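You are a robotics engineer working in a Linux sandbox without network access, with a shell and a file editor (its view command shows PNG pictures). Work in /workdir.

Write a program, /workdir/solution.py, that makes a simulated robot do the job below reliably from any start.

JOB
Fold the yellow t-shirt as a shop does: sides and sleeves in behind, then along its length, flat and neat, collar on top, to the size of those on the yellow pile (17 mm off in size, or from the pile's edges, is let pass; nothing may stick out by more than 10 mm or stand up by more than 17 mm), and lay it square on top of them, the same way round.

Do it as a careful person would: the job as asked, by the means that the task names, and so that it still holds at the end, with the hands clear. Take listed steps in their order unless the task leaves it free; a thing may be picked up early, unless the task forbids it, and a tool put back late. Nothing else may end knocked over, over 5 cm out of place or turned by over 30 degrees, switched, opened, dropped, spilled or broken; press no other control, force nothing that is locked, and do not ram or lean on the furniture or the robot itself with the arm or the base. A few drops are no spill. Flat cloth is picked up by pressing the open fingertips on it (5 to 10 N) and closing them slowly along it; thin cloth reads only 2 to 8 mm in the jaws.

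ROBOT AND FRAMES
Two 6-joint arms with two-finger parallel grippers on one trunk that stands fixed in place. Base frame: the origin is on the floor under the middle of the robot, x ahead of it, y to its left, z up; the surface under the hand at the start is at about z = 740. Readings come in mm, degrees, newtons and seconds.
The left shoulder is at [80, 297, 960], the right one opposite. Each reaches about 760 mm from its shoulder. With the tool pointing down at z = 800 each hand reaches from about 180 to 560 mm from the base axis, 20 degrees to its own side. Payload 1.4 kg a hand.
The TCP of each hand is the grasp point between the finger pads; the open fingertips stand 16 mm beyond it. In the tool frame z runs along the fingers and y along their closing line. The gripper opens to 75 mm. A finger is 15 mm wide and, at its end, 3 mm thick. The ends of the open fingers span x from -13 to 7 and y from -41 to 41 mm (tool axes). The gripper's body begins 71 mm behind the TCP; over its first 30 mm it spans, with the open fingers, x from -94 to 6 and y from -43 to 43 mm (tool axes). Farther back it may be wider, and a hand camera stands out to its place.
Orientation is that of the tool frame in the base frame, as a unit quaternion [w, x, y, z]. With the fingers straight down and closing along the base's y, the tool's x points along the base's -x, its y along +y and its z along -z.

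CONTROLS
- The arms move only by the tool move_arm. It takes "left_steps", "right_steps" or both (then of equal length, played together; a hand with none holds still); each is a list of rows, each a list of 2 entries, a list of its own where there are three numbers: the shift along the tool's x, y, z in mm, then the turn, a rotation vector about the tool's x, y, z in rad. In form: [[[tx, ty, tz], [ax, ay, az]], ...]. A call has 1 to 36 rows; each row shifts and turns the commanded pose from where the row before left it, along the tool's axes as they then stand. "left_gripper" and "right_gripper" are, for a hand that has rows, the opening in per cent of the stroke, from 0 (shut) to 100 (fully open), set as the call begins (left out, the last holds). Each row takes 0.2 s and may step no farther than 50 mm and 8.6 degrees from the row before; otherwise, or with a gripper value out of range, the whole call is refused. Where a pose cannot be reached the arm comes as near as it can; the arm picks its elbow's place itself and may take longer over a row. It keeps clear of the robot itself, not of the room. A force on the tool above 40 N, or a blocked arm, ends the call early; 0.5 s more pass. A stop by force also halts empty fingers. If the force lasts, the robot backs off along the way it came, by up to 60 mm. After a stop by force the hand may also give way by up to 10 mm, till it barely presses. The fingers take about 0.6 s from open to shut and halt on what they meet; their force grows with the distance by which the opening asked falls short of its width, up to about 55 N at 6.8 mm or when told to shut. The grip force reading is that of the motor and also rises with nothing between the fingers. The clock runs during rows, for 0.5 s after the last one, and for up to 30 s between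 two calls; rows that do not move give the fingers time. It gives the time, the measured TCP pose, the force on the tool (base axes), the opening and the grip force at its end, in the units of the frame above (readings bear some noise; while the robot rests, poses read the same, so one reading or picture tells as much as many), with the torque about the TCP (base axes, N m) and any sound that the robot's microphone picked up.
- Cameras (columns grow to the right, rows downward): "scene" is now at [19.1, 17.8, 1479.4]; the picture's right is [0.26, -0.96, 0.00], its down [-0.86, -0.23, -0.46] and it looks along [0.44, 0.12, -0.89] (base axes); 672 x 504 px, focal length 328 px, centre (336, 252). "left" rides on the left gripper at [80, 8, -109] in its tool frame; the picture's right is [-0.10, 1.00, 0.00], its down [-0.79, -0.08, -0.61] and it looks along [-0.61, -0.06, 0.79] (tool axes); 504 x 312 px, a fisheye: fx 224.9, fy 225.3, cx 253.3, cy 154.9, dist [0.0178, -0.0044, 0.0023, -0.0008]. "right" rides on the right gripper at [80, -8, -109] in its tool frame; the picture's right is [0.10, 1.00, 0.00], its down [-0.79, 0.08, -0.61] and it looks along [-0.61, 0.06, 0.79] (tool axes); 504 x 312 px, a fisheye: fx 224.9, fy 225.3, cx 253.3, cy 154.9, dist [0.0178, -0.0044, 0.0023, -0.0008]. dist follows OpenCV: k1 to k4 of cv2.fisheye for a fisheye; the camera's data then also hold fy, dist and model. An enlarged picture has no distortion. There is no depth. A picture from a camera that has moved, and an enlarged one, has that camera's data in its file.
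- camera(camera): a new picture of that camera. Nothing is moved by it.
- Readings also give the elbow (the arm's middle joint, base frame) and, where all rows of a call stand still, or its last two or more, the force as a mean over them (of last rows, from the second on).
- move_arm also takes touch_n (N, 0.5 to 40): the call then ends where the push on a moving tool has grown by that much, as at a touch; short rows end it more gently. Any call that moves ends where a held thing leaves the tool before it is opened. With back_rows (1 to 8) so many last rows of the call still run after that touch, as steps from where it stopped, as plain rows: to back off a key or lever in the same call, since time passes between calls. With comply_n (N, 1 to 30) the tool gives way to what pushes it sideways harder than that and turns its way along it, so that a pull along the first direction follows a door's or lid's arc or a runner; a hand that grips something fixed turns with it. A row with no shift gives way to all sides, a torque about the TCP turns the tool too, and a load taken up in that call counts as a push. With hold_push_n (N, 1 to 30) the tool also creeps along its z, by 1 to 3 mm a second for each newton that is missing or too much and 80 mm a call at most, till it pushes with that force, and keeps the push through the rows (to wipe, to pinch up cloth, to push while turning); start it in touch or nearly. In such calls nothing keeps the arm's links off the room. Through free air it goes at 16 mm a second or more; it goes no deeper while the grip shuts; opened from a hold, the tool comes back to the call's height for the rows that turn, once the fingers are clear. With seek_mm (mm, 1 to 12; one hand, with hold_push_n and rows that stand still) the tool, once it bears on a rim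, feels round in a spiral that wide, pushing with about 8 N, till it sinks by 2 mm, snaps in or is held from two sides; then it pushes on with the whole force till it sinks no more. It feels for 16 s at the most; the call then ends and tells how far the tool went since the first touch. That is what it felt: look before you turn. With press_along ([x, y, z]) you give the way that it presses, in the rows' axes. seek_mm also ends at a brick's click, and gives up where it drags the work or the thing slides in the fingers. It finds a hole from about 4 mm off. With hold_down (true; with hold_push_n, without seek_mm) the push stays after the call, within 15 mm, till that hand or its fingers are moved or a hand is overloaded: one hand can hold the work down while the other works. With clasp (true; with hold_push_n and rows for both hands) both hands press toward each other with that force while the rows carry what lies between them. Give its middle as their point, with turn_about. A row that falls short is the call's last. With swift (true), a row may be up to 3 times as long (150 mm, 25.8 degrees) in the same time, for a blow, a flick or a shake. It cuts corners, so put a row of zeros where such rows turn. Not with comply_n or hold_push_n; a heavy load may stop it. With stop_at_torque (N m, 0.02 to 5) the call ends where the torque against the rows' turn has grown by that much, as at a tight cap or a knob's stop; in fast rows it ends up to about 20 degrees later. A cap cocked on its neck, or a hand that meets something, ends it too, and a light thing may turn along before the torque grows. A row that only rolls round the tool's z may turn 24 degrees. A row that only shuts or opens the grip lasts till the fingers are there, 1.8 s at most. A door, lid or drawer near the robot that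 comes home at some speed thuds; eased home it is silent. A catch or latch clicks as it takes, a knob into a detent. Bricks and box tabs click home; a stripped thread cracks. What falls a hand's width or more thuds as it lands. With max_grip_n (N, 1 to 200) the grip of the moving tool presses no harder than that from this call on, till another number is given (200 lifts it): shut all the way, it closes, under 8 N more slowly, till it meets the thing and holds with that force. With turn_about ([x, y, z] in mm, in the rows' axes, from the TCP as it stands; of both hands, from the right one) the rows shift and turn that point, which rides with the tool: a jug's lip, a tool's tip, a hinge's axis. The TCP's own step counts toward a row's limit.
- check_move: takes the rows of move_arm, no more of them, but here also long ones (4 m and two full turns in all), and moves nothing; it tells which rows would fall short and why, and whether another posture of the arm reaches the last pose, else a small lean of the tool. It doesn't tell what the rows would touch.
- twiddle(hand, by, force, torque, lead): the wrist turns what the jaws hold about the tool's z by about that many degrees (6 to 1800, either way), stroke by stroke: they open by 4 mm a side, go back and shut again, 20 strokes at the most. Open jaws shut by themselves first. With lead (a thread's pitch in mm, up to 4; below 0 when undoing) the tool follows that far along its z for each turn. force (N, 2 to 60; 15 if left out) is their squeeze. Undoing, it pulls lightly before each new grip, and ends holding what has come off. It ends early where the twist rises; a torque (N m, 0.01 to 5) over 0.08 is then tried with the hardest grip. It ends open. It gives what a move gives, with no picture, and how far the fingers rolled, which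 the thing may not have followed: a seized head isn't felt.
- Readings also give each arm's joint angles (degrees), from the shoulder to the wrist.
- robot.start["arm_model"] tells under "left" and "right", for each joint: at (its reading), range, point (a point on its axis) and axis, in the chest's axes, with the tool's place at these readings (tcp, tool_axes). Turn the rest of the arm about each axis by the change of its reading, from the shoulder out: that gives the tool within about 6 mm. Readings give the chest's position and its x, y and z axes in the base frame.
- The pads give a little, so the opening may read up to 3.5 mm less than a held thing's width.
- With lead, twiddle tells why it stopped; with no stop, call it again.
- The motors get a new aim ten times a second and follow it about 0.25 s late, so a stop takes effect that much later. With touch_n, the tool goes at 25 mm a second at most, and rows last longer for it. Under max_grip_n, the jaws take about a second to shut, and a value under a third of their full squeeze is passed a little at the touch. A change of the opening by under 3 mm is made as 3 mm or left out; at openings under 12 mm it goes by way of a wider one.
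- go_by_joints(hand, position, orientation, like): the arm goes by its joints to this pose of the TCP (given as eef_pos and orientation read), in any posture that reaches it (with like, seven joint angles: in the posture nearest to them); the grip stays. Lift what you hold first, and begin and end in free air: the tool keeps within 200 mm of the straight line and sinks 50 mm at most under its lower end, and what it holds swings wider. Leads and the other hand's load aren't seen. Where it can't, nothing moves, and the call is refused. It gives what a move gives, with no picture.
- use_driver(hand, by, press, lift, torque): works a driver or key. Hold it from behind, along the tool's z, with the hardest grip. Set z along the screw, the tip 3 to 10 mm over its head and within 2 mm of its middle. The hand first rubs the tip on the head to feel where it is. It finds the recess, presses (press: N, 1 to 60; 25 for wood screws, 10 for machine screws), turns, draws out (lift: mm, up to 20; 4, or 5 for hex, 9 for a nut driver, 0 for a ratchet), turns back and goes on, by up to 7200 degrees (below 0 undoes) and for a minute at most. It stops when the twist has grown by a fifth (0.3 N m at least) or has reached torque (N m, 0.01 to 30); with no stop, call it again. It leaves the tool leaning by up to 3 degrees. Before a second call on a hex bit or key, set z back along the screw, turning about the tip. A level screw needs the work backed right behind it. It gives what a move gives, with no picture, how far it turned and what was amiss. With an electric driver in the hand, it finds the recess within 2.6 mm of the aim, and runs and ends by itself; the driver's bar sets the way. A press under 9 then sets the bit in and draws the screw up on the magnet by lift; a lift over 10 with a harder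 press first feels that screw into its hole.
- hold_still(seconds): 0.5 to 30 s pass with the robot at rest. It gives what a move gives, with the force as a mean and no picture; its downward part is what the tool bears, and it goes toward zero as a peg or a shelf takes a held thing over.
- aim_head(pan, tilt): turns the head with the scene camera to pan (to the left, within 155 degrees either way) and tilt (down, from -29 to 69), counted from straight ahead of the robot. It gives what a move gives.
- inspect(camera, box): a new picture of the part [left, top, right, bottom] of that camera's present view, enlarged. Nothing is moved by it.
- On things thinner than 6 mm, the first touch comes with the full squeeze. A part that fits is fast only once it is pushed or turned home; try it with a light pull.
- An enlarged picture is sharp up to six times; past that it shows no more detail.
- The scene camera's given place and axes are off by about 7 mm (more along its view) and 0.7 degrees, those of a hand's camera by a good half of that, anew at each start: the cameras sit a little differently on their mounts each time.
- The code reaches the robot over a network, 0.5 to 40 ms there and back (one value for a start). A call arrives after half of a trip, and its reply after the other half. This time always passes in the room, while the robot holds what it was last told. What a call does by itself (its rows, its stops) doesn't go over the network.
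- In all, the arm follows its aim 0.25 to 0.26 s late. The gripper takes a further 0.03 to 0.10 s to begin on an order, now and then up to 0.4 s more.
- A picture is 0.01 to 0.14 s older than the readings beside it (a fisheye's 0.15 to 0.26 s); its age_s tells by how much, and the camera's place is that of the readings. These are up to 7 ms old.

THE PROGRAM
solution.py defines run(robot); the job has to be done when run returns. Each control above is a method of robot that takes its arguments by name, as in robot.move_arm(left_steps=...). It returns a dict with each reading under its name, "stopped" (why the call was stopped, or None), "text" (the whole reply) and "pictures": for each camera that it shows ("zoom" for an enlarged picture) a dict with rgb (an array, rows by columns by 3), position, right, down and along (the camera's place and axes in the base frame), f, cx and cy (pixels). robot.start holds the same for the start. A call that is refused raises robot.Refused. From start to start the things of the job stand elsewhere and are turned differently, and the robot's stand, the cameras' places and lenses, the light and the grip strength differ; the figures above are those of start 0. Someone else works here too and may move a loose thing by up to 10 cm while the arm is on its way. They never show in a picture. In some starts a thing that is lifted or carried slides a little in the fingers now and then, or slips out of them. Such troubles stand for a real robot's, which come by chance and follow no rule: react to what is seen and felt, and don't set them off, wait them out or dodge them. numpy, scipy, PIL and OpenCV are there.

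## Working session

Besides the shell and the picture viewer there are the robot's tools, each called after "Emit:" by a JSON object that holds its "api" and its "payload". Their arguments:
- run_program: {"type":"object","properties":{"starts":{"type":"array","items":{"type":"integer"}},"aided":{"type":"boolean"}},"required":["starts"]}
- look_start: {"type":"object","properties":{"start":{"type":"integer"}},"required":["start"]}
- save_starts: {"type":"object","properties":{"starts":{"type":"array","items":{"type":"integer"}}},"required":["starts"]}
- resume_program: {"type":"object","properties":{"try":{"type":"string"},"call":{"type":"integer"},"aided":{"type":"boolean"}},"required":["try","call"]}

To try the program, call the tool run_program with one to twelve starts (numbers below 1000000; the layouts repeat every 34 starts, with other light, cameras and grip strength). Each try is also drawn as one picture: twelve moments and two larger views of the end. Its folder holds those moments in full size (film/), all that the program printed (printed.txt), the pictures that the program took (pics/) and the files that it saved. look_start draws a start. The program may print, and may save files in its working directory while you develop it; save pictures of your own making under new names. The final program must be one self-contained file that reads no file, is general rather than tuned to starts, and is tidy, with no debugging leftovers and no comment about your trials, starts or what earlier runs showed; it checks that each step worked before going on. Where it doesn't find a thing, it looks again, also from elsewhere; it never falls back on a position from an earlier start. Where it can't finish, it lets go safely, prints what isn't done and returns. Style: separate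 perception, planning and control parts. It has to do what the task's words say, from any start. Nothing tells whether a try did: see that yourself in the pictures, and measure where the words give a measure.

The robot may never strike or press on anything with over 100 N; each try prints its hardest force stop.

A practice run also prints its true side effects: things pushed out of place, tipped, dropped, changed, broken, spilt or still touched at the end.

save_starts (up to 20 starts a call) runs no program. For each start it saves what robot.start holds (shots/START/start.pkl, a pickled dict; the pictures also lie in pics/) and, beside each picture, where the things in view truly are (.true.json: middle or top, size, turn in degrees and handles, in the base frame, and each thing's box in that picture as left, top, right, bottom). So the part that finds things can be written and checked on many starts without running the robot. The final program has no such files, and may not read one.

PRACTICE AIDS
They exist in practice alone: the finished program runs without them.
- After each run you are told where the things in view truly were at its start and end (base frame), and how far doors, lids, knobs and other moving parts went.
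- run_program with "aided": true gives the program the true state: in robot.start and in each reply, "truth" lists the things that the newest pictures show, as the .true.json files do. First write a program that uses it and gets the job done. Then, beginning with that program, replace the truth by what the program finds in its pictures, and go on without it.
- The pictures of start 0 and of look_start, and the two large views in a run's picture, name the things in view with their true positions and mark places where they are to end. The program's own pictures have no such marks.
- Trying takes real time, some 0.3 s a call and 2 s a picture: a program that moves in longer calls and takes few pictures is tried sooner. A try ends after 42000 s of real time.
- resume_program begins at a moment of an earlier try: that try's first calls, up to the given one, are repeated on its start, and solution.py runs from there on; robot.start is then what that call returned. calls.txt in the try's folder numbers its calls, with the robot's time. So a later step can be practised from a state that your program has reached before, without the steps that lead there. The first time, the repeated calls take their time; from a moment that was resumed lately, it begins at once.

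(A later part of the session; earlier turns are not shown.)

View /tmp/a.png

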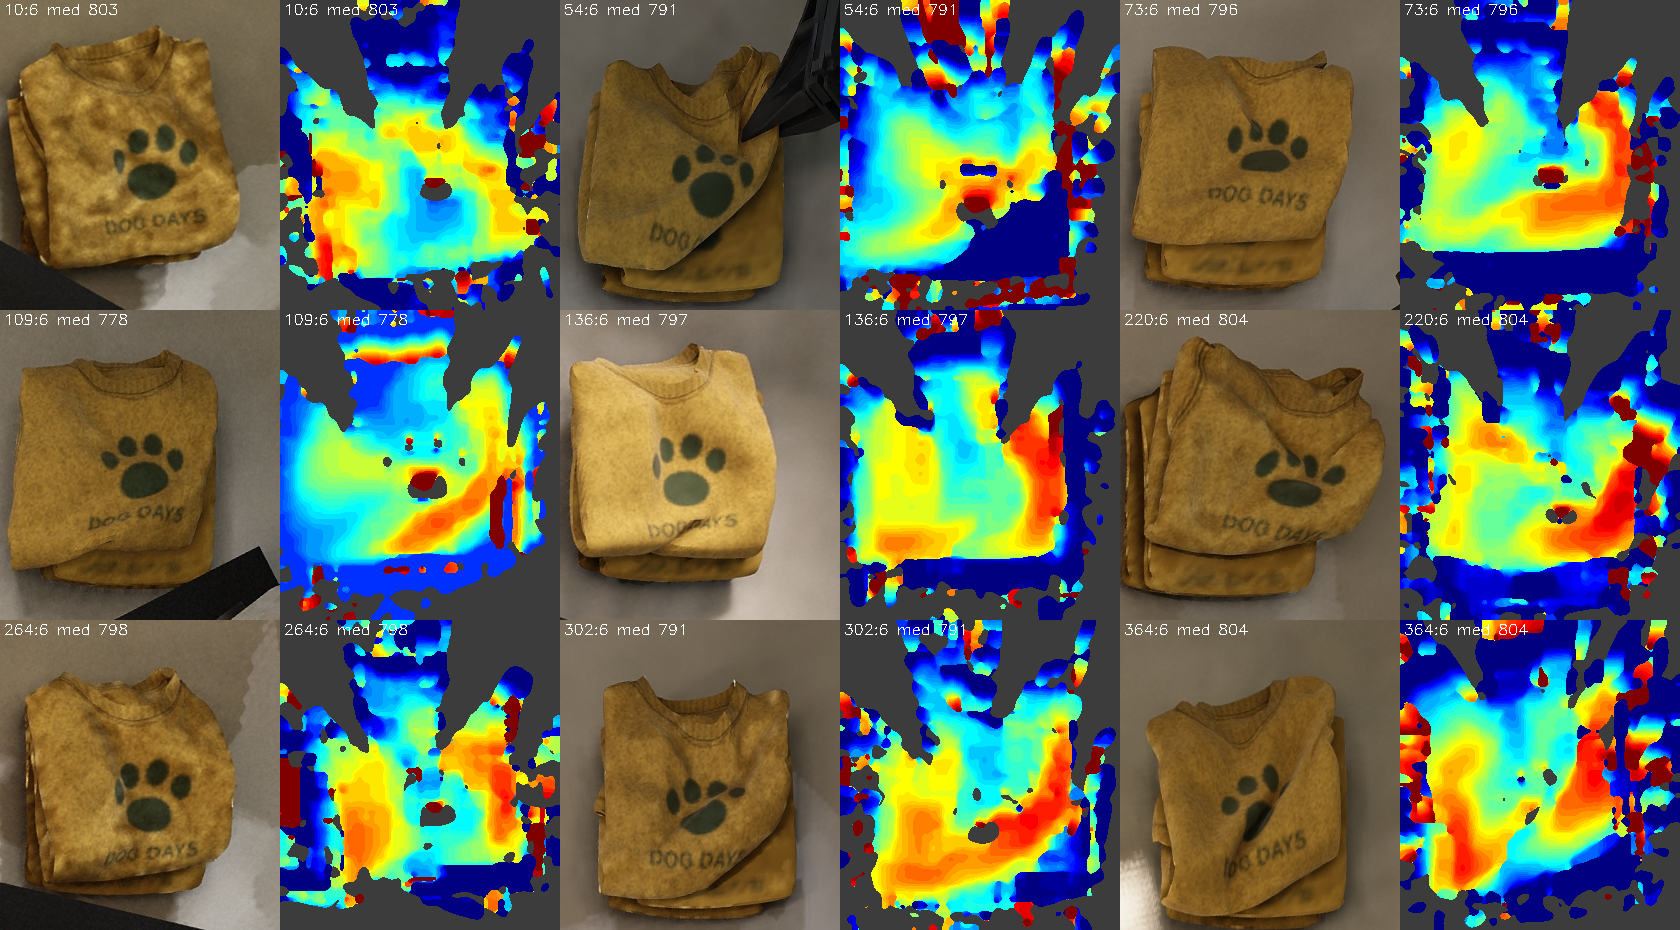

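```bash
cd /workdir/dev; wc -l *.py | tail -80; cat job9.py
```

```text
    23 fit7.py
    18 fit8.py
    22 fit9.py
     9 head.py
   124 job0.py
   182 job1.py
   264 job2.py
    90 job3.py
    90 job4.py
    87 job5.py
   145 job6.py
   151 job7.py
   224 job8.py
   264 job9.py
   194 kin.py
   143 kin0.py
   186 kin1.py
   192 kin2.py
    58 p10.py
    73 p11.py
    64 p12.py
    19 p13.py
    74 p14.py
    68 p15.py
    49 p16.py
    51 p17.py
    21 p2.py
    22 p3.py
    23 p4.py
   137 p5.py
    41 p6.py
    26 p7.py
    38 p8.py
    51 p9.py
    18 p9a.py
   358 per.py
    57 per2.py
    71 per3.py
    20 probe1.py
    17 reach.py
    65 stereo.py
    19 t1.py
    16 t10.py
    15 t11.py
    16 t12.py
    13 t13.py
    16 t14.py
    12 t15.py
    18 t16.py
    19 t17.py
    15 t18.py
    15 t19.py
    21 t2.py
    29 t20.py
    29 t21.py
    29 t22.py
    28 t23.py
    16 t24.py
    16 t25.py
    11 t26.py
    10 t27.py
    23 t28.py
    19 t3.py
    20 t30.py
    16 t31.py
    15 t32.py
    12 t33.py
    16 t34.py
    16 t35.py
    14 t36.py
    22 t4.py
     8 t5.py
    10 t6.py
    26 t7.py
     6 t8.py
    11 t9.py
    15 tops.py
    54 viz.py
    11 zs.py
  5429 total

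PARK = {"left": Goal(np.array([150.0, 540, 1000]), 70, 10, slack=1), "right": Goal(np.array([90.0, -540, 1000]), -82, 10, slack=1)}
SIDE = {"left": 1, "right": -1}
def above(xy, z=0.0): return np.r_[xy, TABLE_Z + z]
def wrap(degrees): return (degrees + 180) % 360 - 180
def between(a, b, shift, turn, length=432):
    mid = a.at(length / 2, 0) + shift * (b.at(length / 2, 0) - a.at(length / 2, 0))
    return centred(mid, a.angle + turn * (b.angle - a.angle), length)
def half_outline(hem, shoulder):
    """face down, with the flap on the +v side folded in"""
    return np.vstack([[(0, hem), (418, shoulder)], OUTLINE[OUTLINE[:, 1] < 80][:-1], [(0, -164.5)]])
def trailing_angle(start, end, angle, length=240.0):
    """The way that a thing lies after its front was towed in a straight line."""
    way = bearing(end - start); off = np.radians(wrap(angle - way))
    return angle + np.degrees(2 * np.arctan(np.tan(off / 2) * np.exp(-np.linalg.norm(end - start) / length)) - off)

def turning_frames(start, end, pile, count=6, diagonal=-42.0):
    """The shirt's places while it is turned: it is shifted mostly along the held diagonal, and keeps off the pile."""
    angles = np.linspace(start.angle, end.angle, count + 1)
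    ease = [np.outer(direction(a), direction(a)) + 0.12 * np.eye(2) for a in (angles[1:] + angles[:-1]) / 2 + diagonal]
    middles = np.tile(start.at(216, 0), (count + 1, 1))
    first, rim = 0, along_outline(pile, 10)
    while first < count:
        pull = np.linalg.solve(sum(ease[first:]), end.at(216, 0) - middles[first])
        middles[first + 1] = middles[first] + ease[first] @ pull
        first += 1
        for _ in range(20 * (first < count)):
            if cKDTree(rim).query(centred(middles[first], angles[first], 432).at(*along_outline(OUTLINE, 10).T))[0].min() > 30: break
            middles[first, 1] += 6
    return [centred(middle, angle, 432) for middle, angle in zip(middles, angles)]
def arc_frame(start, end, share):
    """The frame that far along the one steady curve which leads from start to end."""
    turn = np.radians(wrap(end.angle - start.angle)); chord = end.origin - start.origin
    scale = share * np.sinc(share * turn / 2 / np.pi) / np.sinc(turn / 2 / np.pi)
    return Frame(start.origin + scale * np.linalg.norm(chord) * direction(bearing(chord) + np.degrees(turn) * (share - 1) / 2), start.angle + share * np.degrees(turn))
def pull_point(start, end, v, middle=112.0):
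    """Where along the line v the folded shirt has to be pulled to follow that curve."""
    turn = wrap(end.angle - start.angle); chord = end.at(middle, 0) - start.at(middle, 0)
    way = direction(bearing(chord) - start.angle - turn / 2); lever = 80 ** 2 * np.radians(turn) / np.linalg.norm(chord)
    return float(np.clip(middle + lever * way[1] + (v + lever * way[0]) * way[0] / way[1], 45, 160))

class Job:
    def __init__(self, robot):
        self.robot, self.m = robot, Motion(robot)
        robot.aim_head(pan=-10, tilt=60)
        self.scene = None
    def zoom(self, poly, z=750):
        px = self.scene.project(np.c_[poly, np.full(len(poly), z)])
        mid, half = (px.max(0) + px.min(0)) / 2, ((px.max(0) - px.min(0)) / 2 / (4, 3)).max() * np.array([4, 3])
        half = np.minimum(half, (336, 252)); mid = np.clip(mid, half, (672, 504) - half)
        r = self.robot.inspect(camera="scene", box=[int(x) for x in np.r_[mid - half, mid + half]])
        for t in r.get("truth", []):
            if "own_corners" in t: note(f"  TRUTH top {t['top_z']} own {t['own_corners']} neck {t.get('neck')} corners {t['corners']}".replace(".0", ""))
            elif "folded" in t["name"]: note(f"  SLAB {t['centre']} {t['yaw'] + 90} tilt {t['tilt']}".replace(".0", ""))
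        return Camera(r["pictures"]["zoom"])
    def look(self, poly=None, z=CLOTH_Z):
        self.m.travel(PARK)
        if poly is None:
            self.scene = Camera(self.robot.camera(camera="scene")["pictures"]["scene"])
        self.view = View([self.scene] if poly is None else [self.zoom(poly)], z)
        return self.view
    def calibrate(self, hands, field, z=CLOTH_Z):
        for h in hands:
            cam = Camera(self.robot.camera(camera=h)["pictures"][h]); a = self.m.arms[h]
            a.learn_fingers(cam); a.learn_place(cam, self.view.grid, field, z)
    def cost(self, hand, goals):
        q, total = None, 0.0
        for goal in goals:
            q, miss = self.m.chains[hand].solve(goal, q); total += miss
        return total
    def best(self, hand, ways):
        costs = [self.cost(hand, way) for way in ways]; note(f"  costs {hand} {np.round(costs).astype(int)}")
        return ways[int(np.argmin(costs))]
    def press(self, goals, harder=0, load=7.0, learn=True):
        m = self.m; todo = goals
        for depth in (2, 7, 12, 17):
            m.glide([{h: g.but(-UP * depth) for h, g in todo.items()}], step=9.5)
            todo = {h: g for h, g in todo.items() if m.arms[h].force[2] < 5 and m.arms[h].tip[2] - g.tip[2] + depth < 5}
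            if not todo: break
        m.bear({h: load + harder for h in goals})
        weak = {h: load + harder for h in goals if m.arms[h].force[2] < 0.8 * load}
        if weak: note(f"  weak {list(weak)}"); m.bear(weak)
        state(m, f"press {depth}", goals)
        for h, g in goals.items():
            arm = m.arms[h]
            if learn and abs(arm.tip[2] - g.tip[2]) < 14:
                arm.learn_touch(max(g.tip[2] + 1, TABLE_Z + (arm.opening / 2 + 3) * abs(np.sin(np.radians(g.tilt)))), 2.5)
    def peek(self, h): self.robot.inspect(camera=h, box=[172, 110, 332, 230])
    def pinch(self, goals, field, opening=40, z=CLOTH_Z, deeper=None, show=()):
        m = self.m
        if field is not None:
            m.travel({h: g.but(UP * 70) for h, g in goals.items()}, opening)
            self.calibrate(goals, field, z)
        todo = dict(goals)
        for attempt in range(3):
            m.glide([{h: g.but(UP * 26) for h, g in todo.items()}], step=15, opening=opening + 8 * attempt)
            self.press(todo, 2 * attempt)
            for h in show:
                if h in todo: self.peek(h)
            m.grip(todo, 0, max_grip_n=40)
            for h in show:
                if h in todo: self.peek(h)
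            note("  landed " + str({h: ((m.arms[h].tip - goals[h].tip).round(1), m.arms[h].opening, m.arms[h].force[2]) for h in todo}))
            todo = {h: g.but(deeper[h] if deeper else 0) for h, g in todo.items() if not 0.8 < m.arms[h].opening < 12}
            if not todo: return True
            note("  MISSED " + str(list(todo)))
            if attempt == 2: return False
            m.grip(todo, 26)
            m.glide([{h: g.but(UP * 48) for h, g in todo.items()}], step=20)
    def release(self, ways, opening=40):
        m = self.m
        state(m, "laid", ways)
        m.grip(ways, opening)
        m.glide([{h: m.arms[h].goal.but(w, slack=0.5) for h, w in ways.items()}], step=20)
    def turn(self, shape, F1, field, pile, lift):
        m = self.m; F0 = shape.frame
        frames = turning_frames(F0, F1, pile); note(f"  middles {[F.at(216, 0).round().tolist() for F in frames]}")
        def way(heading, uv, lean):
            return [Goal(above(F.at(*uv), lift if i else 2), heading + F.angle - F0.angle, lean, slack=0.6 if i else 0) for i, F in enumerate(frames)]
        chosen = {}
        for h, holds, lean in (("left", [(30, 135)], 5), ("right", [(362, -165), (325, -205), (280, -185), (230, -135)], 20)):
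            for hold in holds:
                uv = F0.local(shape.at(*hold))
                chosen[h] = self.best(h, [way(x, uv, lean)[::3] for x in range(-60, 141, 20)])
                if self.cost(h, chosen[h]) < 25: break
            note(f"  hold {h} {hold} heading {chosen[h][0].heading}")
        self.pinch({h: w[0] for h, w in chosen.items()}, field)
        ways = {h: way(w[0].heading, F0.local(m.arms[h].tip[:2]), w[0].lean) for h, w in chosen.items()}
        m.glide([{h: w[0].but(UP * lift) for h, w in ways.items()}] + [{h: w[i] for h, w in ways.items()} for i in range(1, len(frames))], step=25)
        self.release({h: UP * 55 for h in ways})
    def flip(self, shape, G, hem, shoulder, field, path, taut=16):
        m = self.m; F = shape.frame
        spots = {"left": (26, -hem), "right": (394, -shoulder)}
        g = {h: Goal(above(shape.at(*spots[h]), 2), F.angle + 180, 12) for h in HANDS}
        self.pinch(g, field)
        span = np.linalg.norm((m.arms["left"].tip - m.arms["right"].tip)[:2]) + taut
        end = {"left": np.array([26, hem * 0.96]), "right": np.array([26 + span, shoulder * 0.97])}
        def line(back, z, slack=1.0, G=G):
            return {h: Goal(above(G.at(end[h][0], end[h][1] - back), z), G.angle + 180, 12, slack=slack) for h in HANDS}
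        first = {h: g[h].but(np.r_[F.v * 20, 60], slack=.5) for h in HANDS}
        start, top = Frame(F.at(0, -2 * hem + 40), F.angle), Frame(G.at(0, -path[0][0]), G.angle)
        rise = [line(0, z, G=between(start, top, shift, turn)) for shift, turn, z in ((0.15, 0.1, 190), (0.5, 0.5, 310))]
        m.glide([first] + rise + [line(*path[0])], step=35)
        state(m, "top")
        m.glide([line(*p) for p in path[1:]] + [line(0, 14, .5)], step=25)
        self.release({h: np.r_[G.v * 12, 55] for h in g})
    def fold_over(self, shape, mask, widths, field, high, opening=42, inside=28):
        m = self.m; F = shape.frame
        u, v = side_edge(self.view, mask, F, 1, (10, 400)); far = line_fit(u, v); note(f"  far edge {v[::43]}")
        line = [F.at(u, np.polyval(far, u) - w) for u, w in zip((0, 400), widths)]
        L = Frame(line[0], bearing(line[1] - line[0]))
        rim = {"left": (16, -164.5), "right": (322, -251)}
        held = {h: L.local(shape.at(*rim[h]) + F.v * inside) for h in HANDS}
        g = {h: Goal(above(L.at(held[h][0], held[h][1] - opening / 2), 2), F.angle + 180, 8) for h in HANDS}
        self.pinch(g, field, opening)
        note(f"  held {held} got { {h: L.local(m.arms[h].tip[:2]) for h in g} }")
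        view = View([self.zoom(rect(F, -60, 500, 300))]); keep("p", view, F)
        mask = view.blob(rect(F, 0, 400, 70)); moved = {h: 0.0 for h in HANDS}
        if mask is not None:
            u2, v2 = side_edge(view, mask & self.free, F, 1, (10, 400)); change = v2 - np.interp(u2, u, v); fine = np.abs(change) < 40
            note(f"  far edge moved {change[::43]}")
            if fine.sum() > 200: moved = {h: np.clip(np.polyval(line_fit(u2[fine], change[fine]), held[h][0]), -28, 5) for h in HANDS}
        ends = {"left": 24, "right": high}
        def arc(share):
            goals = {}
            for h in HANDS:
                r = max(-held[h][1], 35); a = share * (np.pi - np.arcsin((ends[h] - 18) / r))
                z = ends[h] if share == 1 else max(8 + 10 * share + (0.8 + 0.2 * share ** 3) * r * np.sin(a), ends[h] + 5 if share > 0.5 else 0)
                v = -r * np.cos(a) - 3 * share + moved[h] - (opening / 2 + moved[h]) * (1 - share) ** 3
                goals[h] = replace(g[h], tip=above(L.at(held[h][0], v), z), slack=.4)
            return goals
        m.glide([arc(s) for s in (0.14, 0.32, 0.52, 0.72, 0.88, 1)], step=22)
        state(m, "laid")
        m._call({h: [[[0, 0, 0], [0, 0, 0]]] for h in HANDS}, None, left_gripper=66, right_gripper=90)
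        m.glide([{h: m.arms[h].goal.but(np.r_[F.v * 12, 50], slack=0.5) for h in HANDS}], step=20)
    def fold_length(self, S, end, corners, mask, field, high, length, inside=40, tilt=3, target=(220, -50)):
        m = self.m; opening = inside + 12
        ring = S.local(self.view.contour(mask)); model = np.c_[ring, outward_normals(ring, 5)][ring[:, 0] < 105][::2]
        lean = {"left": 35, "right": 23}
        g = {h: Goal(above(S.at(corners[h][0] - inside + opening / 2, corners[h][1]), 3), wrap(S.angle + 90 * SIDE[h]), lean[h], tilt * SIDE[h], slack=0.02, floor=TABLE_Z + 36 * (h == "right")) for h in HANDS}
        deeper = {h: np.r_[-S.u * 5 + S.v * SIDE[h] * 4, 0] for h in HANDS}
        self.pinch(g, field, opening, 746, deeper=deeper, show=HANDS)
        note(f"  corners {corners} got { {h: S.local(m.arms[h].tip[:2]) for h in g} }")
        spot = {h: corners[h][0] - inside for h in g}; held = np.mean(list(spot.values()))
        def pair(F, u, z, spread=4, slack=0.3, lean=0):
            return {h: replace(g[h], tip=above(F.at(u + spot[h] - held, corners[h][1] - SIDE[h] * spread), z), slack=slack, tilt=lean * SIDE[h], heading=g[h].heading + F.angle - S.angle) for h in HANDS}
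        lifted = S.at(held + 34, 0); route = [pair(S, held + 24, 30, 1, lean=tilt), pair(S, held + 34, 150, lean=tilt)]
        for share in (0.33, 0.67, 1):
            at = lifted + share * (np.array(target) - lifted); F = Frame(at, trailing_angle(lifted, at, S.angle))
            route.append(pair(F, 0, 150 + 35 * share, lean=tilt))
        m.glide(route, step=22)
        state(m, "towed")
        guess = Frame(F.at(95 - held, 0), F.angle)
        view = View([self.zoom(rect(guess, -90, 260, 190))], 746)
        mask = view.blob(rect(guess, 0, 90, 70)); H = guess
        if mask is not None:
            H, share = follow_edges(view, mask & self.free, model, guess)
            note(f"  hem guess {guess.origin} {guess.angle:.1f} found {guess.local(H.origin)} {H.angle - guess.angle:.1f} share {share:.2f} hands {H.local(at)}")
            keep("t", view, guess, [H.at(*model[:, :2].T)[i:i + 1] for i in range(0, len(model), 2)], u=(-90, 300), v=(-160, 160))
            if share < 0.35: H = guess
        fold = end - length; r = held - fold
        last = np.sqrt(r ** 2 - (high - 25) ** 2)
        m.glide([pair(H, H.local(at)[0] - 12, 184), pair(H, fold + 40, 178), pair(H, fold - 40, 165), pair(H, fold - 0.62 * r, max(125, high + 30)), pair(H, fold - 0.9 * last, max(80, high + 12)), pair(H, fold - last, high)], step=22)
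        self.release({h: np.r_[-H.u * 10 - H.v * SIDE[h] * 12, 45] for h in g}, 68)
        return Frame(H.at(fold, 0), wrap(H.angle + 180))
    def side_pinch(self, K, at, edge, field, tilt=14, scoop=14, opening=54, outside=11, lean=8):
        m = self.m; h = "right"; half = opening / 2 * np.cos(np.radians(tilt)); arm = m.arms[h]
        g = Goal(above(K.at(at, edge - outside + half), (opening / 2 + 3) * np.sin(np.radians(tilt))), K.angle, lean, tilt, floor=TABLE_Z + 36)
        m.travel({h: g.but(UP * 80)}, opening)
        self.calibrate([h], field, 754)
        m.glide([{h: g.but(UP * 36)}], step=15)
        self.press({h: g}, learn=False)
        arm.goal = replace(g, tip=arm.tip); self.peek(h)
        m.glide([{h: arm.goal.but(np.r_[K.v * scoop, 0.7 * (TABLE_Z + 2 - g.tip[2])])}], step=scoop / 4, opening=0, rest=3, forces={h: -UP * 7})
        state(m, "shut", [h]); self.peek(h)
        got = K.local(arm.tip[:2]); note(f"  got {got} edge {edge} at {at}")
        return got
    def drag(self, K, length, edges, Q, mask, field, top, tilt, mark):
        m = self.m; h = "right"; arm = m.arms[h]
        ring = K.local(self.view.contour(mask)); model = np.c_[ring, outward_normals(ring, 5)][ring[:, 1] > 35][::2]
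        T = centred(Q.at(110, 0), Q.angle, length)
        at = pull_point(K, T, -60); edge = float(np.interp(at, *edges["right"]))
        got = self.side_pinch(K, at, edge, field)
        u, v = got[0], edge + 43
        def goal(F, z, tilt): return {h: Goal(above(F.at(u, v), z), F.angle, 14, tilt, slack=0.25, floor=TABLE_Z + 36)}
        def check(tag, guess, z=810):
            camera = self.zoom(rect(T, -50, 280, 190), 800); P, score = mark.find(camera, guess, z)
            note(f"  PRINT {tag} {T.local(P.at(length / 2, 0)) - (length / 2, 0)} {P.angle - T.angle:.1f} score {score:.2f} grip in it {P.local(arm.tip[:2])}")
            keep(tag, View([camera]), Q, [rect(Q, -6, 223)], z=800, u=(-60, 280), v=(-150, 220))
            return P, score
        span = np.linalg.norm(T.at(u, v) - K.at(u, v)); note(f"  drag at {at:.0f} got {u:.0f} span {span:.0f} turn {T.angle - K.angle:.0f}")
        def place(left, end=T): return arc_frame(K, end, 1 - left / span)
        def height(left): return min(top, 30 + 1.0 * (span - left), np.interp(left, (0, 12, 26, 45), (60, 76, 96, top)))
        def route(a, b): return [goal(place(left), height(left), np.interp(left, (20, 60), (tilt, 25))) for left in np.linspace(a, b, int((a - b) / 21) + 2)]
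        m.glide([{h: arm.goal.but(UP * 26, tilt=20)}] + route(span - 5, 190), step=30); state(m, "over", [h])
        guess = place(190 - 35); view = View([self.zoom(rect(guess, -70, 300, 230))], 750)
        found = view.blob(rect(guess, 20, 200, 60))
        if found is not None:
            H, share = follow_edges(view, found, model, guess, 30, 12)
            note(f"  TRAIL {guess.local(H.at(112, 0)) - (112, 0)} {H.angle - guess.angle:.1f} share {share:.2f}")
            keep("a", view, guess, [H.at(*model[:, :2].T)[i:i + 1] for i in range(0, len(model), 2)], z=750, u=(-60, 280), v=(-220, 150))
        m.glide(route(190, 45)[1:], step=30); state(m, "high", [h])
        check("b", place(35), 822)
        m.glide([goal(place(left), height(left), tilt) for left in (26, 12)], step=25); state(m, "near", [h])
        P, score = check("c", place(12), 813)
        if score < 0.55: P = place(12)
        miss = T.local(P.at(length / 2, 0)) - (length / 2, 0)
        shift = -T.u * np.clip(miss[0], -12, 12) * 0.7 - T.v * np.clip(miss[1], 0, 35)
        m.glide([{h: replace(arm.goal, tip=above(arm.goal.tip[:2] + shift, 58))}], step=12); state(m, "laid", [h])
        check("d", T)
        m.grip([h], 30)
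        m.glide([{h: arm.goal.but(np.r_[-T.v * out, up])} for out, up in ((10, 25), (48, 80))], step=18)
        return T
    def survey(self, P, z, name):
        m = self.m; arm = m.arms["right"]; shots = []
        for dv in (45, -45):
            m.travel({"right": Goal(above(P.at(95, dv), z + 125), P.angle, -8, slack=0.6)}, 75)
            camera = Camera(self.robot.camera(camera="right")["pictures"]["right"])
            px = arm.true_camera(camera).project(np.c_[along_outline(rect(P, -25, 255, 125), 20), np.full(len(along_outline(rect(P, -25, 255, 125), 20)), TABLE_Z + z)])
            box = [int(x) for x in np.r_[np.maximum(px.min(0), 0), np.minimum(px.max(0), (504, 312))]]
            try: r = self.robot.inspect(camera="right", box=box)
            except self.robot.Refused as e: note(f"  survey refused {e}"); continue
            c = arm.true_camera(Camera(r["pictures"]["zoom"])); shots.append(dict(c.__dict__))
        pickle.dump((P.origin, P.angle, z, shots), open(f"survey_{name}.pkl", "wb"))
```

```bash
cd /workdir/dev; cat p17.py; cat ctl.py; cat dbg.py; cat mk.sh; cat /tmp/fk.sh
```

```text
def run(robot):
    J = Job(robot); m = J.m
    view = J.look(); F, share = find_flat_shirt(view)
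    Q, share = find_pile(view, F.at(*OUTLINE.T)); note(f"START {F.origin} {F.angle:.1f} pile {Q.at(108, 0)} {Q.angle:.1f}")
    J.free = view.grid.fill(rect(Q, -20, 235, 112)) == 0
    def shape_of(F, outline, name):
        view = J.look(rect(F, -60, 500, 300)); mask = view.blob(rect(F, 0, 400)) & J.free
        s = Shape(view.contour(mask), F, outline)
        note(f"{name}: shift {F.local(s.frame.origin)} {s.frame.angle - F.angle:.1f} share {s.share:.2f} strain {s.strain:.1f}")
        keep(name, view, s.frame, [s.at(*along_outline(outline, 10).T)])
        return s, mask, view.grid.distance(mask)
    def measure(F, length, z, name):
        view = J.look(rect(F, -60, length + 60, 200), z); mask = view.blob(rect(F, 0, length - 30)) & J.free
        S = square_up(view, mask, F, length)
        (ul, vl), (ur, vr) = side_edge(view, mask, S, 1, (10, length - 35)), side_edge(view, mask, S, -1, (10, length - 35))
        ev, eu = end_edge(view, mask, S, 1, (-85, 85)); end = np.percentile(eu, 95); k = len(vl) // 9
        note(f"{name}: at {S.origin} {S.angle:.1f} shift {F.local(S.origin)} {S.angle - F.angle:.1f} left {vl[::k]} right {vr[::k]} end {end:.0f} {eu[::17]}")
        keep(name, view, S, [rect(S, 0, length)], z=z, u=(-40, length + 30), v=(-150, 150))
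        return S, end, {"left": (ul, vl), "right": (ur, vr), "end": (ev, eu)}, mask, view.grid.distance(mask)
    path = [(360, 380), (300, 335), (215, 215), (45, 38)]
    lift, high3 = [10, 6][VAR % 2], 55
    top, tilt = [100, 112][VAR // 2 % 2], [40, 28][VAR // 6 % 2]
    note(f"VARIANT lift {lift} top {top} tilt {tilt}")
    s, mask, field = shape_of(F, OUTLINE, "0")
    T = centred((np.clip(F.at(216, 0)[0], 470, 490), 165), -84, 432)
    J.turn(s, T, field, rect(Q, -6, 223), lift)
    s, mask, field = shape_of(T, OUTLINE, "1")
    hem, shoulder = 96, 99
    F = centred((530, 70), -135, 432)
    J.flip(s, Frame(F.at(0, -27), F.angle), hem, shoulder, field, path)
    s, mask, field = shape_of(F, half_outline(hem, shoulder), "2")
    J.fold_over(s, mask, (179, 183), field, 50)
    S, end, edges, mask, field = measure(s.frame, 430, 746, "3")
    S = Frame(S.origin, wrap(S.angle))
    corners = {}
    for h, name in (("left", "right"), ("right", "left")):
        v = np.median(edges[name][1][-35:-5]) + 17 * SIDE[h]; corners[h] = (float(np.interp(v, *edges["end"])), float(v))
    K = J.fold_length(S, end, corners, mask, field, high3, 238)
    K, end, edges, mask, field = measure(K, 225, 754, "5")
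    mark = Print(J.view.cameras[-1], K, 768)
    Q, share = find_pile(View([J.zoom(rect(Q, -120, 350, 220))]), rect(K, 0, 225, 100)); note(f"PILE {Q.at(108, 0)} {Q.angle:.1f} share {share:.2f}")
    length = end
    J.survey(K, 20, "5")
    T = J.drag(K, length, edges, Q, mask, field, top, tilt, mark)
    view = J.look(rect(Q, -100, 330, 200), 790)
    P, score = mark.find(view.cameras[-1], T, 810)
    note(f"  PRINT end {T.local(P.at(length / 2, 0)) - (length / 2, 0)} {P.angle - T.angle:.1f} score {score:.2f}")
    keep("6", view, Q, [rect(Q, -6, 223)], z=795, u=(-60, 280), v=(-150, 150))
    J.survey(T, 62, "6"); m.travel(PARK)
    state(m, "end")

# ---------------------------------------------------------------- control

FRICTION = np.radians([0.33, 1.0, 1.15, 1.85, 1.2, 1.5])     # how far each joint trails its command
STIFFNESS = np.array([80, 80, 80, 10, 10, 10.0])              # N m for each radian that a joint is held back
FINGER_POINT = np.array([5.5, 2.5, 16.0])                     # the finger's point as the hand camera sees it, jaws shut
ROW_MM, ROW_RAD = 48.0, np.radians(8.3)
CALL_ROWS = 13
STROKE = 75.0


class Arm:
    """One arm: what it was told, what it reads, and what the pictures say about its true place."""

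    def __init__(self, start, hand):
        self.hand, self.chain = hand, Chain(start, hand)
        # joint offsets (6), base shift (2), camera shift (3) and turn (3) on its mount
        self.errors = np.zeros(14)
        self.doubt = np.diag(np.r_[np.radians([0.9, 1.5, 1.5, 2.2, 1.6, 2.3]), 6, 6, 4, 4, 5, [0.006] * 3] ** 2)
        self.seen_at = None
        self.read(start)
        self.command, self.lead, self.goal = self.pose, np.zeros(6), self.chain.goal(self.q, 0.0)

    def read(self, reply):
        self.joints = np.radians(np.array(reply[self.hand + "_joint angles"])[Chain.JOINTS])
        self.pose = np.array(reply[self.hand + "_eef_pos"]), quaternion_matrix(reply[self.hand + "_orientation"])
        self.force = np.array(reply[self.hand + "_contact_force"])
        self.opening = reply[self.hand + "_opening"]

    @property
    def q(self):
        """The joints as they truly stand."""
        return self.joints + self.errors[:6]

    @property
    def tip(self):
        return self.chain.tip(self.q)

    def friction(self, q):
        """The friction grows at the shoulder with the reach."""
        reach = np.linalg.norm((self.chain.tip(q) - self.chain.points[0])[:2])
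        return FRICTION * np.r_[1, 1 + 0.0027 * max(reach - 200, 0), 1 + 0.0004 * max(reach - 200, 0), 1, 1, 1]

    def bend(self, q, force):
        """How far the command must lie beyond this posture for the fingertips to push with the force."""
        tcp, tool, points, axes = self.chain.forward(q)
        return cross(axes, tcp + tool @ TIP - points) @ force / 1000 / STIFFNESS

    def commands(self, postures, force):
        """Poses to command so that the joints, for all their friction, pass through these true postures."""
        now, lead, poses, told = self.q, self.lead, [], []
        for q in postures:
            way, band = q - now, self.friction(q)
            moves = np.abs(way) > np.radians(0.13)
            keeps = (lead * way > 0) & (np.abs(lead) > 0.6 * band) & (np.abs(lead) < 1.6 * band) & (len(postures) <= 4)
            lead = np.where(moves & ~keeps, np.sign(way) * band, lead)
            now = np.where(moves, q, now)
            told.append(now - self.errors[:6] + lead + self.bend(now, force))
            poses.append(self.chain.forward(told[-1])[:2])
        return poses, told

    def halted(self):
        """A stop has made the measured pose the commanded one."""
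        self.command, self.lead = self.pose, np.zeros(6)
        self.goal = replace(self.chain.goal(self.q, self.goal.heading), slack=self.goal.slack)

    def _camera_at(self, camera, errors):
        """The hand camera's true pose if the arm had these errors."""
        read_tcp, read_tool, _, _ = self.chain.forward(self.joints)
        tcp, tool, _, _ = self.chain.forward(self.joints + errors[:6], np.r_[errors[6:8], 0])
        true = copy.copy(camera)
        true.position = tcp + tool @ (read_tool.T @ (camera.position - read_tcp) + errors[8:11])
        true.axes = tool @ Rot.from_rotvec(errors[11:]).as_matrix() @ read_tool.T @ camera.axes
        return true

    def true_camera(self, camera):
        return self._camera_at(camera, self.errors)

    def _slopes(self, measure):
        steps = np.diag(np.sqrt(np.diag(self.doubt)) * 0.01)
        here = measure(self.errors)
        return here, np.array([(measure(self.errors + s) - here) / s.sum() for s in steps]).T

    def _accept(self, errors, doubt):
        self.errors, self.doubt = errors, (doubt + doubt.T) / 2
        self.chain.shift, self.chain.offsets = np.r_[errors[6:8], 0], errors[:6]

    def learn_fingers(self, camera):
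        """Where the camera sits on its mount, from where it sees the empty fingers' points."""
        for side in (-1, 1):
            point = (FINGER_POINT + (0, self.opening / 2, 0)) * (1, side, 1)

            def pixel(errors):
                tcp, tool, _, _ = self.chain.forward(self.joints + errors[:6], np.r_[errors[6:8], 0])
                return self._camera_at(camera, errors).project(tcp + tool @ point)

            expected, slopes = self._slopes(pixel)
            seen = fingertip_pixel(camera, expected)
            spread = slopes @ self.doubt @ slopes.T + 1.5 ** 2 * np.eye(2)
            if seen is not None and (seen - expected) @ np.linalg.solve(spread, seen - expected) < 14:
                gain = self.doubt @ slopes.T @ np.linalg.inv(spread)
                self._accept(self.errors + gain @ (seen - expected), self.doubt - gain @ slopes @ self.doubt)

    def learn_touch(self, z, error=1.5):
        """The fingertips rest on something at height z."""
        def height(errors):
            return self.chain.tip(self.joints + errors[:6])[2:]

        expected, slopes = self._slopes(height)
        spread = slopes @ self.doubt @ slopes.T + error ** 2
        gain = self.doubt @ slopes.T / spread
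        note(f"  {self.hand} touch: off {expected[0] - z:.1f} sd {np.sqrt(spread[0, 0]):.1f}")
        self._accept(self.errors + gain @ (z - expected), self.doubt - gain @ slopes @ self.doubt)

    def learn_place(self, camera, grid, field, z=CLOTH_Z):
        """Where the arm truly is, from cloth edges that the scene camera has mapped. False if they don't match."""
        if self.seen_at is not None:
            moved = min(np.abs(self.joints - self.seen_at).max() / 0.4, 1.0)
            self.doubt[:6, :6] += np.eye(6) * np.radians(0.08 + 0.25 * moved) ** 2
        self.seen_at = self.joints
        pivot, true = self.tip, self.true_camera(camera)

        def move(errors):
            other = self._camera_at(camera, errors)
            turn = other.axes @ true.axes.T
            return np.r_[other.position - pivot - turn @ (true.position - pivot), Rot.from_matrix(turn).as_rotvec()]

        _, slopes = self._slopes(move)
        prior = slopes @ self.doubt @ slopes.T
        change, posterior, share, count = register(true, grid, field, prior, pivot, z)
        surprise = change @ np.linalg.solve(prior, change)
        note(f"  {self.hand} sees: change {change[:3].round(1)} {np.degrees(change[3:]).round(1)} share {share:.2f} n {count} surprise {surprise:.0f}")
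        if share < 0.45 or count < 80 or surprise > 70:
            return False
        gain = self.doubt @ slopes.T @ np.linalg.inv(prior)
        self._accept(self.errors + gain @ change, self.doubt - gain @ (prior - posterior) @ gain.T)
        return True


class Motion:
    """Moves both arms together along planned postures."""

    def __init__(self, robot):
        self.robot = robot
        self.arms = {hand: Arm(robot.start, hand) for hand in HANDS}
        self.chains = {hand: arm.chain for hand, arm in self.arms.items()}
        self.stopped, self.fell_short = None, False

    def _read(self, reply):
        for arm in self.arms.values():
            arm.read(reply)
        self.reply = reply

    def _call(self, rows, opening=None, **options):
        for hand in rows:
            options[hand + "_steps"] = rows[hand]
            if opening is not None:
                options[hand + "_gripper"] = 100 * opening / STROKE
        self._read(self.robot.move_arm(**options))
        self.stopped = self.reply["stopped"]
        if self.stopped:
            note(f"  STOP {self.stopped}")
            for arm in self.arms.values():
                arm.halted()

    def _find_command(self, hands):
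        """After a row fell short the commanded pose is unknown; a stop at the slightest push makes it the measured one."""
        for way in (1, -1, 1):
            self._call({hand: [[(self.arms[hand].pose[1].T @ UP * way * 6).tolist(), [0, 0, 0]]] * 3 for hand in hands},
                       touch_n=0.5)
            if self.stopped:
                return
        for hand in hands:
            self.arms[hand].halted()

    def follow(self, postures, opening=None, rest=0, forces=None):
        """Play lists of true postures, one a row; opening is in mm. Gives the reason if it ended early."""
        count = max(len(way) for way in postures.values()) + rest
        forces = forces or {hand: np.zeros(3) for hand in postures}
        plans = {hand: self.arms[hand].commands(list(way) + [way[-1]] * (count - len(way)), forces[hand])
                 for hand, way in postures.items()}
        rows, last = [], {hand: self.arms[hand].command for hand in plans}
        for i in range(count):
            steps = {hand: (poses[i][0] - last[hand][0], Rot.from_matrix(last[hand][1].T @ poses[i][1]).as_rotvec())
                     for hand, (poses, _) in plans.items()}
            parts = int(max(max(np.linalg.norm(s) / ROW_MM, np.linalg.norm(t) / ROW_RAD) for s, t in steps.values())) + 1
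            for _ in range(parts):
                row = {}
                for hand, (shift, turn) in steps.items():
                    place, tool = last[hand]
                    last[hand] = place + shift / parts, tool @ Rot.from_rotvec(turn / parts).as_matrix()
                    row[hand] = [(tool.T @ shift / parts).tolist(), (turn / parts).tolist()], last[hand], plans[hand][1][i]
                rows.append(row)
        calls = -(-len(rows) // CALL_ROWS)
        for i in range(calls):
            chunk = rows[i * len(rows) // calls:(i + 1) * len(rows) // calls]
            self._call({hand: [row[hand][0] for row in chunk] for hand in plans}, opening)
            reason = self.stopped or next((text for key, text in self.reply.items() if "hand out of reach" in key), None)
            self.fell_short = bool(reason and not self.stopped)
            if reason:
                if self.fell_short:
                    note(f"  SHORT {[k[:5] for k in self.reply if 'out of reach' in k]} {reason}")
                    self._find_command(plans)
                return reason
            for hand in plans:
                arm = self.arms[hand]
                _, arm.command, told = chunk[-1][hand]
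                band = 1.6 * arm.friction(arm.q)
                arm.lead = np.clip(told - arm.joints - arm.bend(arm.q, forces[hand]), -band, band)
        return None

    def postures(self):
        return {hand: arm.q for hand, arm in self.arms.items()}

    def glide(self, route, step=25.0, opening=None, rest=0, forces=None):
        """Move the fingertips through a list of {hand: goal}, in straight lines of `step` mm a row."""
        rows, starts = [], {hand: self.arms[hand].goal for hand in route[0]}
        for ends in route:
            length = max(max(np.linalg.norm(ends[h].tip - starts[h].tip) / step,
                             np.abs(np.subtract(astuple(ends[h])[1:4], astuple(starts[h])[1:4])).max() / 6) for h in ends)
            count = max(1, int(np.ceil(length - 0.05)))
            rows += [{h: starts[h].toward(ends[h], i / count) for h in ends} for i in range(1, count + 1)]
            starts = ends
        for caution in range(3):
            postures, now, worst = {hand: [] for hand in starts}, self.postures(), (0,)
            for chain in self.chains.values():
                chain.caution = caution
            for row in rows:
                now, miss, gap = solve_both(self.chains, row, now, steady=True)
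                for hand in row:
                    postures[hand].append(now[hand])
                if miss > worst[0]: worst = (miss, gap, " ".join(f"{h[0]} {row[h].tip.round()} q {np.degrees(now[h]).round()}" for h in row))
            if worst[0] > 15: note("  hard goal miss %.0f gap %.0f %s" % worst)
            for hand, goal in starts.items():
                self.arms[hand].goal = goal
            reason = self.follow(postures, opening, rest, forces)
            if not (reason and self.fell_short):
                break
            rows = rows[np.argmin([sum(np.linalg.norm(g.tip - self.arms[h].tip) for h, g in row.items()) for row in rows]):]
        for chain in self.chains.values():
            chain.caution = 0
        return reason

    def clearance(self, postures):
        """The least gap between the two arms in these postures."""
        return ball_gaps(*(arm.chain.balls(postures.get(hand, arm.q)) for hand, arm in self.arms.items())).min()

    def travel(self, goals, opening=None):
        """Swing to the goals together, or one arm after the other where that keeps them farther apart."""
        ends, _, _ = solve_both(self.chains, goals, {h: q for h, q in self.postures().items() if h not in goals})

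        def gap(order):
            at, least = {}, 40.0
            for hands in order:
                for share in np.linspace(0.1, 1, 10):
                    at.update({h: self.arms[h].q + share * (ends[h] - self.arms[h].q) for h in hands})
                    least = min(least, self.clearance(at))
            return least - 5 * len(order)

        order = max([[tuple(goals)]] + ([[("left",), ("right",)], [("right",), ("left",)]] if len(goals) > 1 else []), key=gap)
        if gap(order) < 25: note(f"  travel {order} gap {gap(order):.0f}")
        for hands in order:
            reason = self.swing({hand: ends[hand] for hand in hands}, opening)
            if reason:
                return reason
            for hand in hands:
                self.arms[hand].goal = goals[hand]
        return None

    def swing(self, ends, opening=None, clear=850.0):
        """Go by the joints to these postures, with the empty fingertips kept high on the way."""
        count = 2
        for hand, end in ends.items():
            arm = self.arms[hand]
            poses = [arm.chain.forward(q)[:2] for q in np.linspace(arm.q, end, 9)]
            count = max(count, *(8 * max(np.linalg.norm(b[0] - a[0]) / 40, Rot.from_matrix(a[1].T @ b[1]).magnitude() / 0.125)
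                                 for a, b in zip(poses, poses[1:])))
        count, postures = int(np.ceil(count)), {}
        for hand, end in ends.items():
            arm, way = self.arms[hand], []
            heights = arm.tip[2], arm.chain.tip(end)[2]
            for i, q in enumerate(np.linspace(arm.q, end, count + 1)[1:-1], 1):
                goal = arm.chain.goal(q, 0.0)
                height = min(clear, heights[0] + 25 * i, heights[1] + 25 * (count - i))
                way.append(arm.chain.solve(goal.but(UP * max(height - goal.tip[2], 0), slack=0.3), q)[0])
            postures[hand] = way + [end]
        return self.follow(postures, opening)

    def bear(self, loads):
        """Press straight down with so many newtons, from where the fingertips rest."""
        for hand, load in loads.items():
            arm = self.arms[hand]
            band = arm.friction(arm.q)
            arm.lead = np.clip(arm.bend(arm.q, -UP * load), -band / 2, band / 2)
        return self.follow({hand: [self.arms[hand].q] for hand in loads}, forces={hand: -UP * load for hand, load in loads.items()})

    def grip(self, hands, opening, **options):
        """Set the jaws and leave the arms as they are."""
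        self._call({hand: [[[0, 0, 0], [0, 0, 0]]] for hand in hands}, opening, **options)
        return self.stopped

import os, time, pickle, json
_T0 = time.time()
START = int(os.getcwd().split("start")[-1].split("_")[0]) if "start" in os.path.basename(os.getcwd()) else 0
VAR = START // 34
np.set_printoptions(precision=1, suppress=True, linewidth=170)
def note(text):
    with open("log.txt", "a") as f: f.write(text + "\n")
def state(m, tag, hands=("left", "right")):
    s = f"[{tag}] t={m.reply['t']:.1f} real={time.time()-_T0:.0f} gap={m.clearance({}):.0f}"
    for h in hands:
        a = m.arms[h]; g = a.chain.goal(a.q, a.goal.heading)
        s += f"\n    {h[0]} tip={a.tip.round(1)} e={(a.tip-a.goal.tip).round(1)} h/l/t={g.heading:.0f}/{g.lean:.0f}/{g.tilt:.0f} F={a.force} o={a.opening}"
    note(s)
def keep(name, view, frame, polys=(), z=745, u=(-60, 500), v=(-280, 280)):
    U, V = np.meshgrid(np.arange(u[1], u[0], -1.0), np.arange(v[1], v[0], -1.0), indexing="ij")
    px = view.cameras[-1].project(np.dstack([frame.at(U, V), np.full(U.shape, z)])).astype(np.float32)
    im = cv2.remap(view.cameras[-1].rgb, px[..., 0], px[..., 1], cv2.INTER_LINEAR)
    for poly in polys:
        l = frame.local(poly)
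        for a, b in zip(l, np.roll(l, -1, 0)):
            for p in np.linspace(a, b, max(2, int(np.linalg.norm(a - b) / 6))): cv2.circle(im, (int(round(v[1] - p[1])), int(round(u[1] - p[0]))), 1, (0, 0, 255), -1)
    cv2.imwrite(f"top_{name}.png", im[..., ::-1])
def rect(frame, u0, u1, half=94.5): return frame.at(np.array([u0, u0, u1, u1], float), np.array([half, -half, -half, half]))
#!/bin/sh
cd /workdir/dev; cat head.py per.py kin.py ctl.py dbg.py "$@" > ../solution.py; python3 -m py_compile ../solution.py
#!/bin/sh
cd /workdir/dev
for s in "$@"; do echo "== $s"; python3 fake.py $s 2>&1 | tail -3; grep -E "hard|middles|drag at|heading |travel|SHORT| push |^[0-9]:|roll|pair|path|hold" /tmp/fake_start$s/log.txt | sed -E 's/^([0-9]:).*/\1/' | cut -c1-200; done
```

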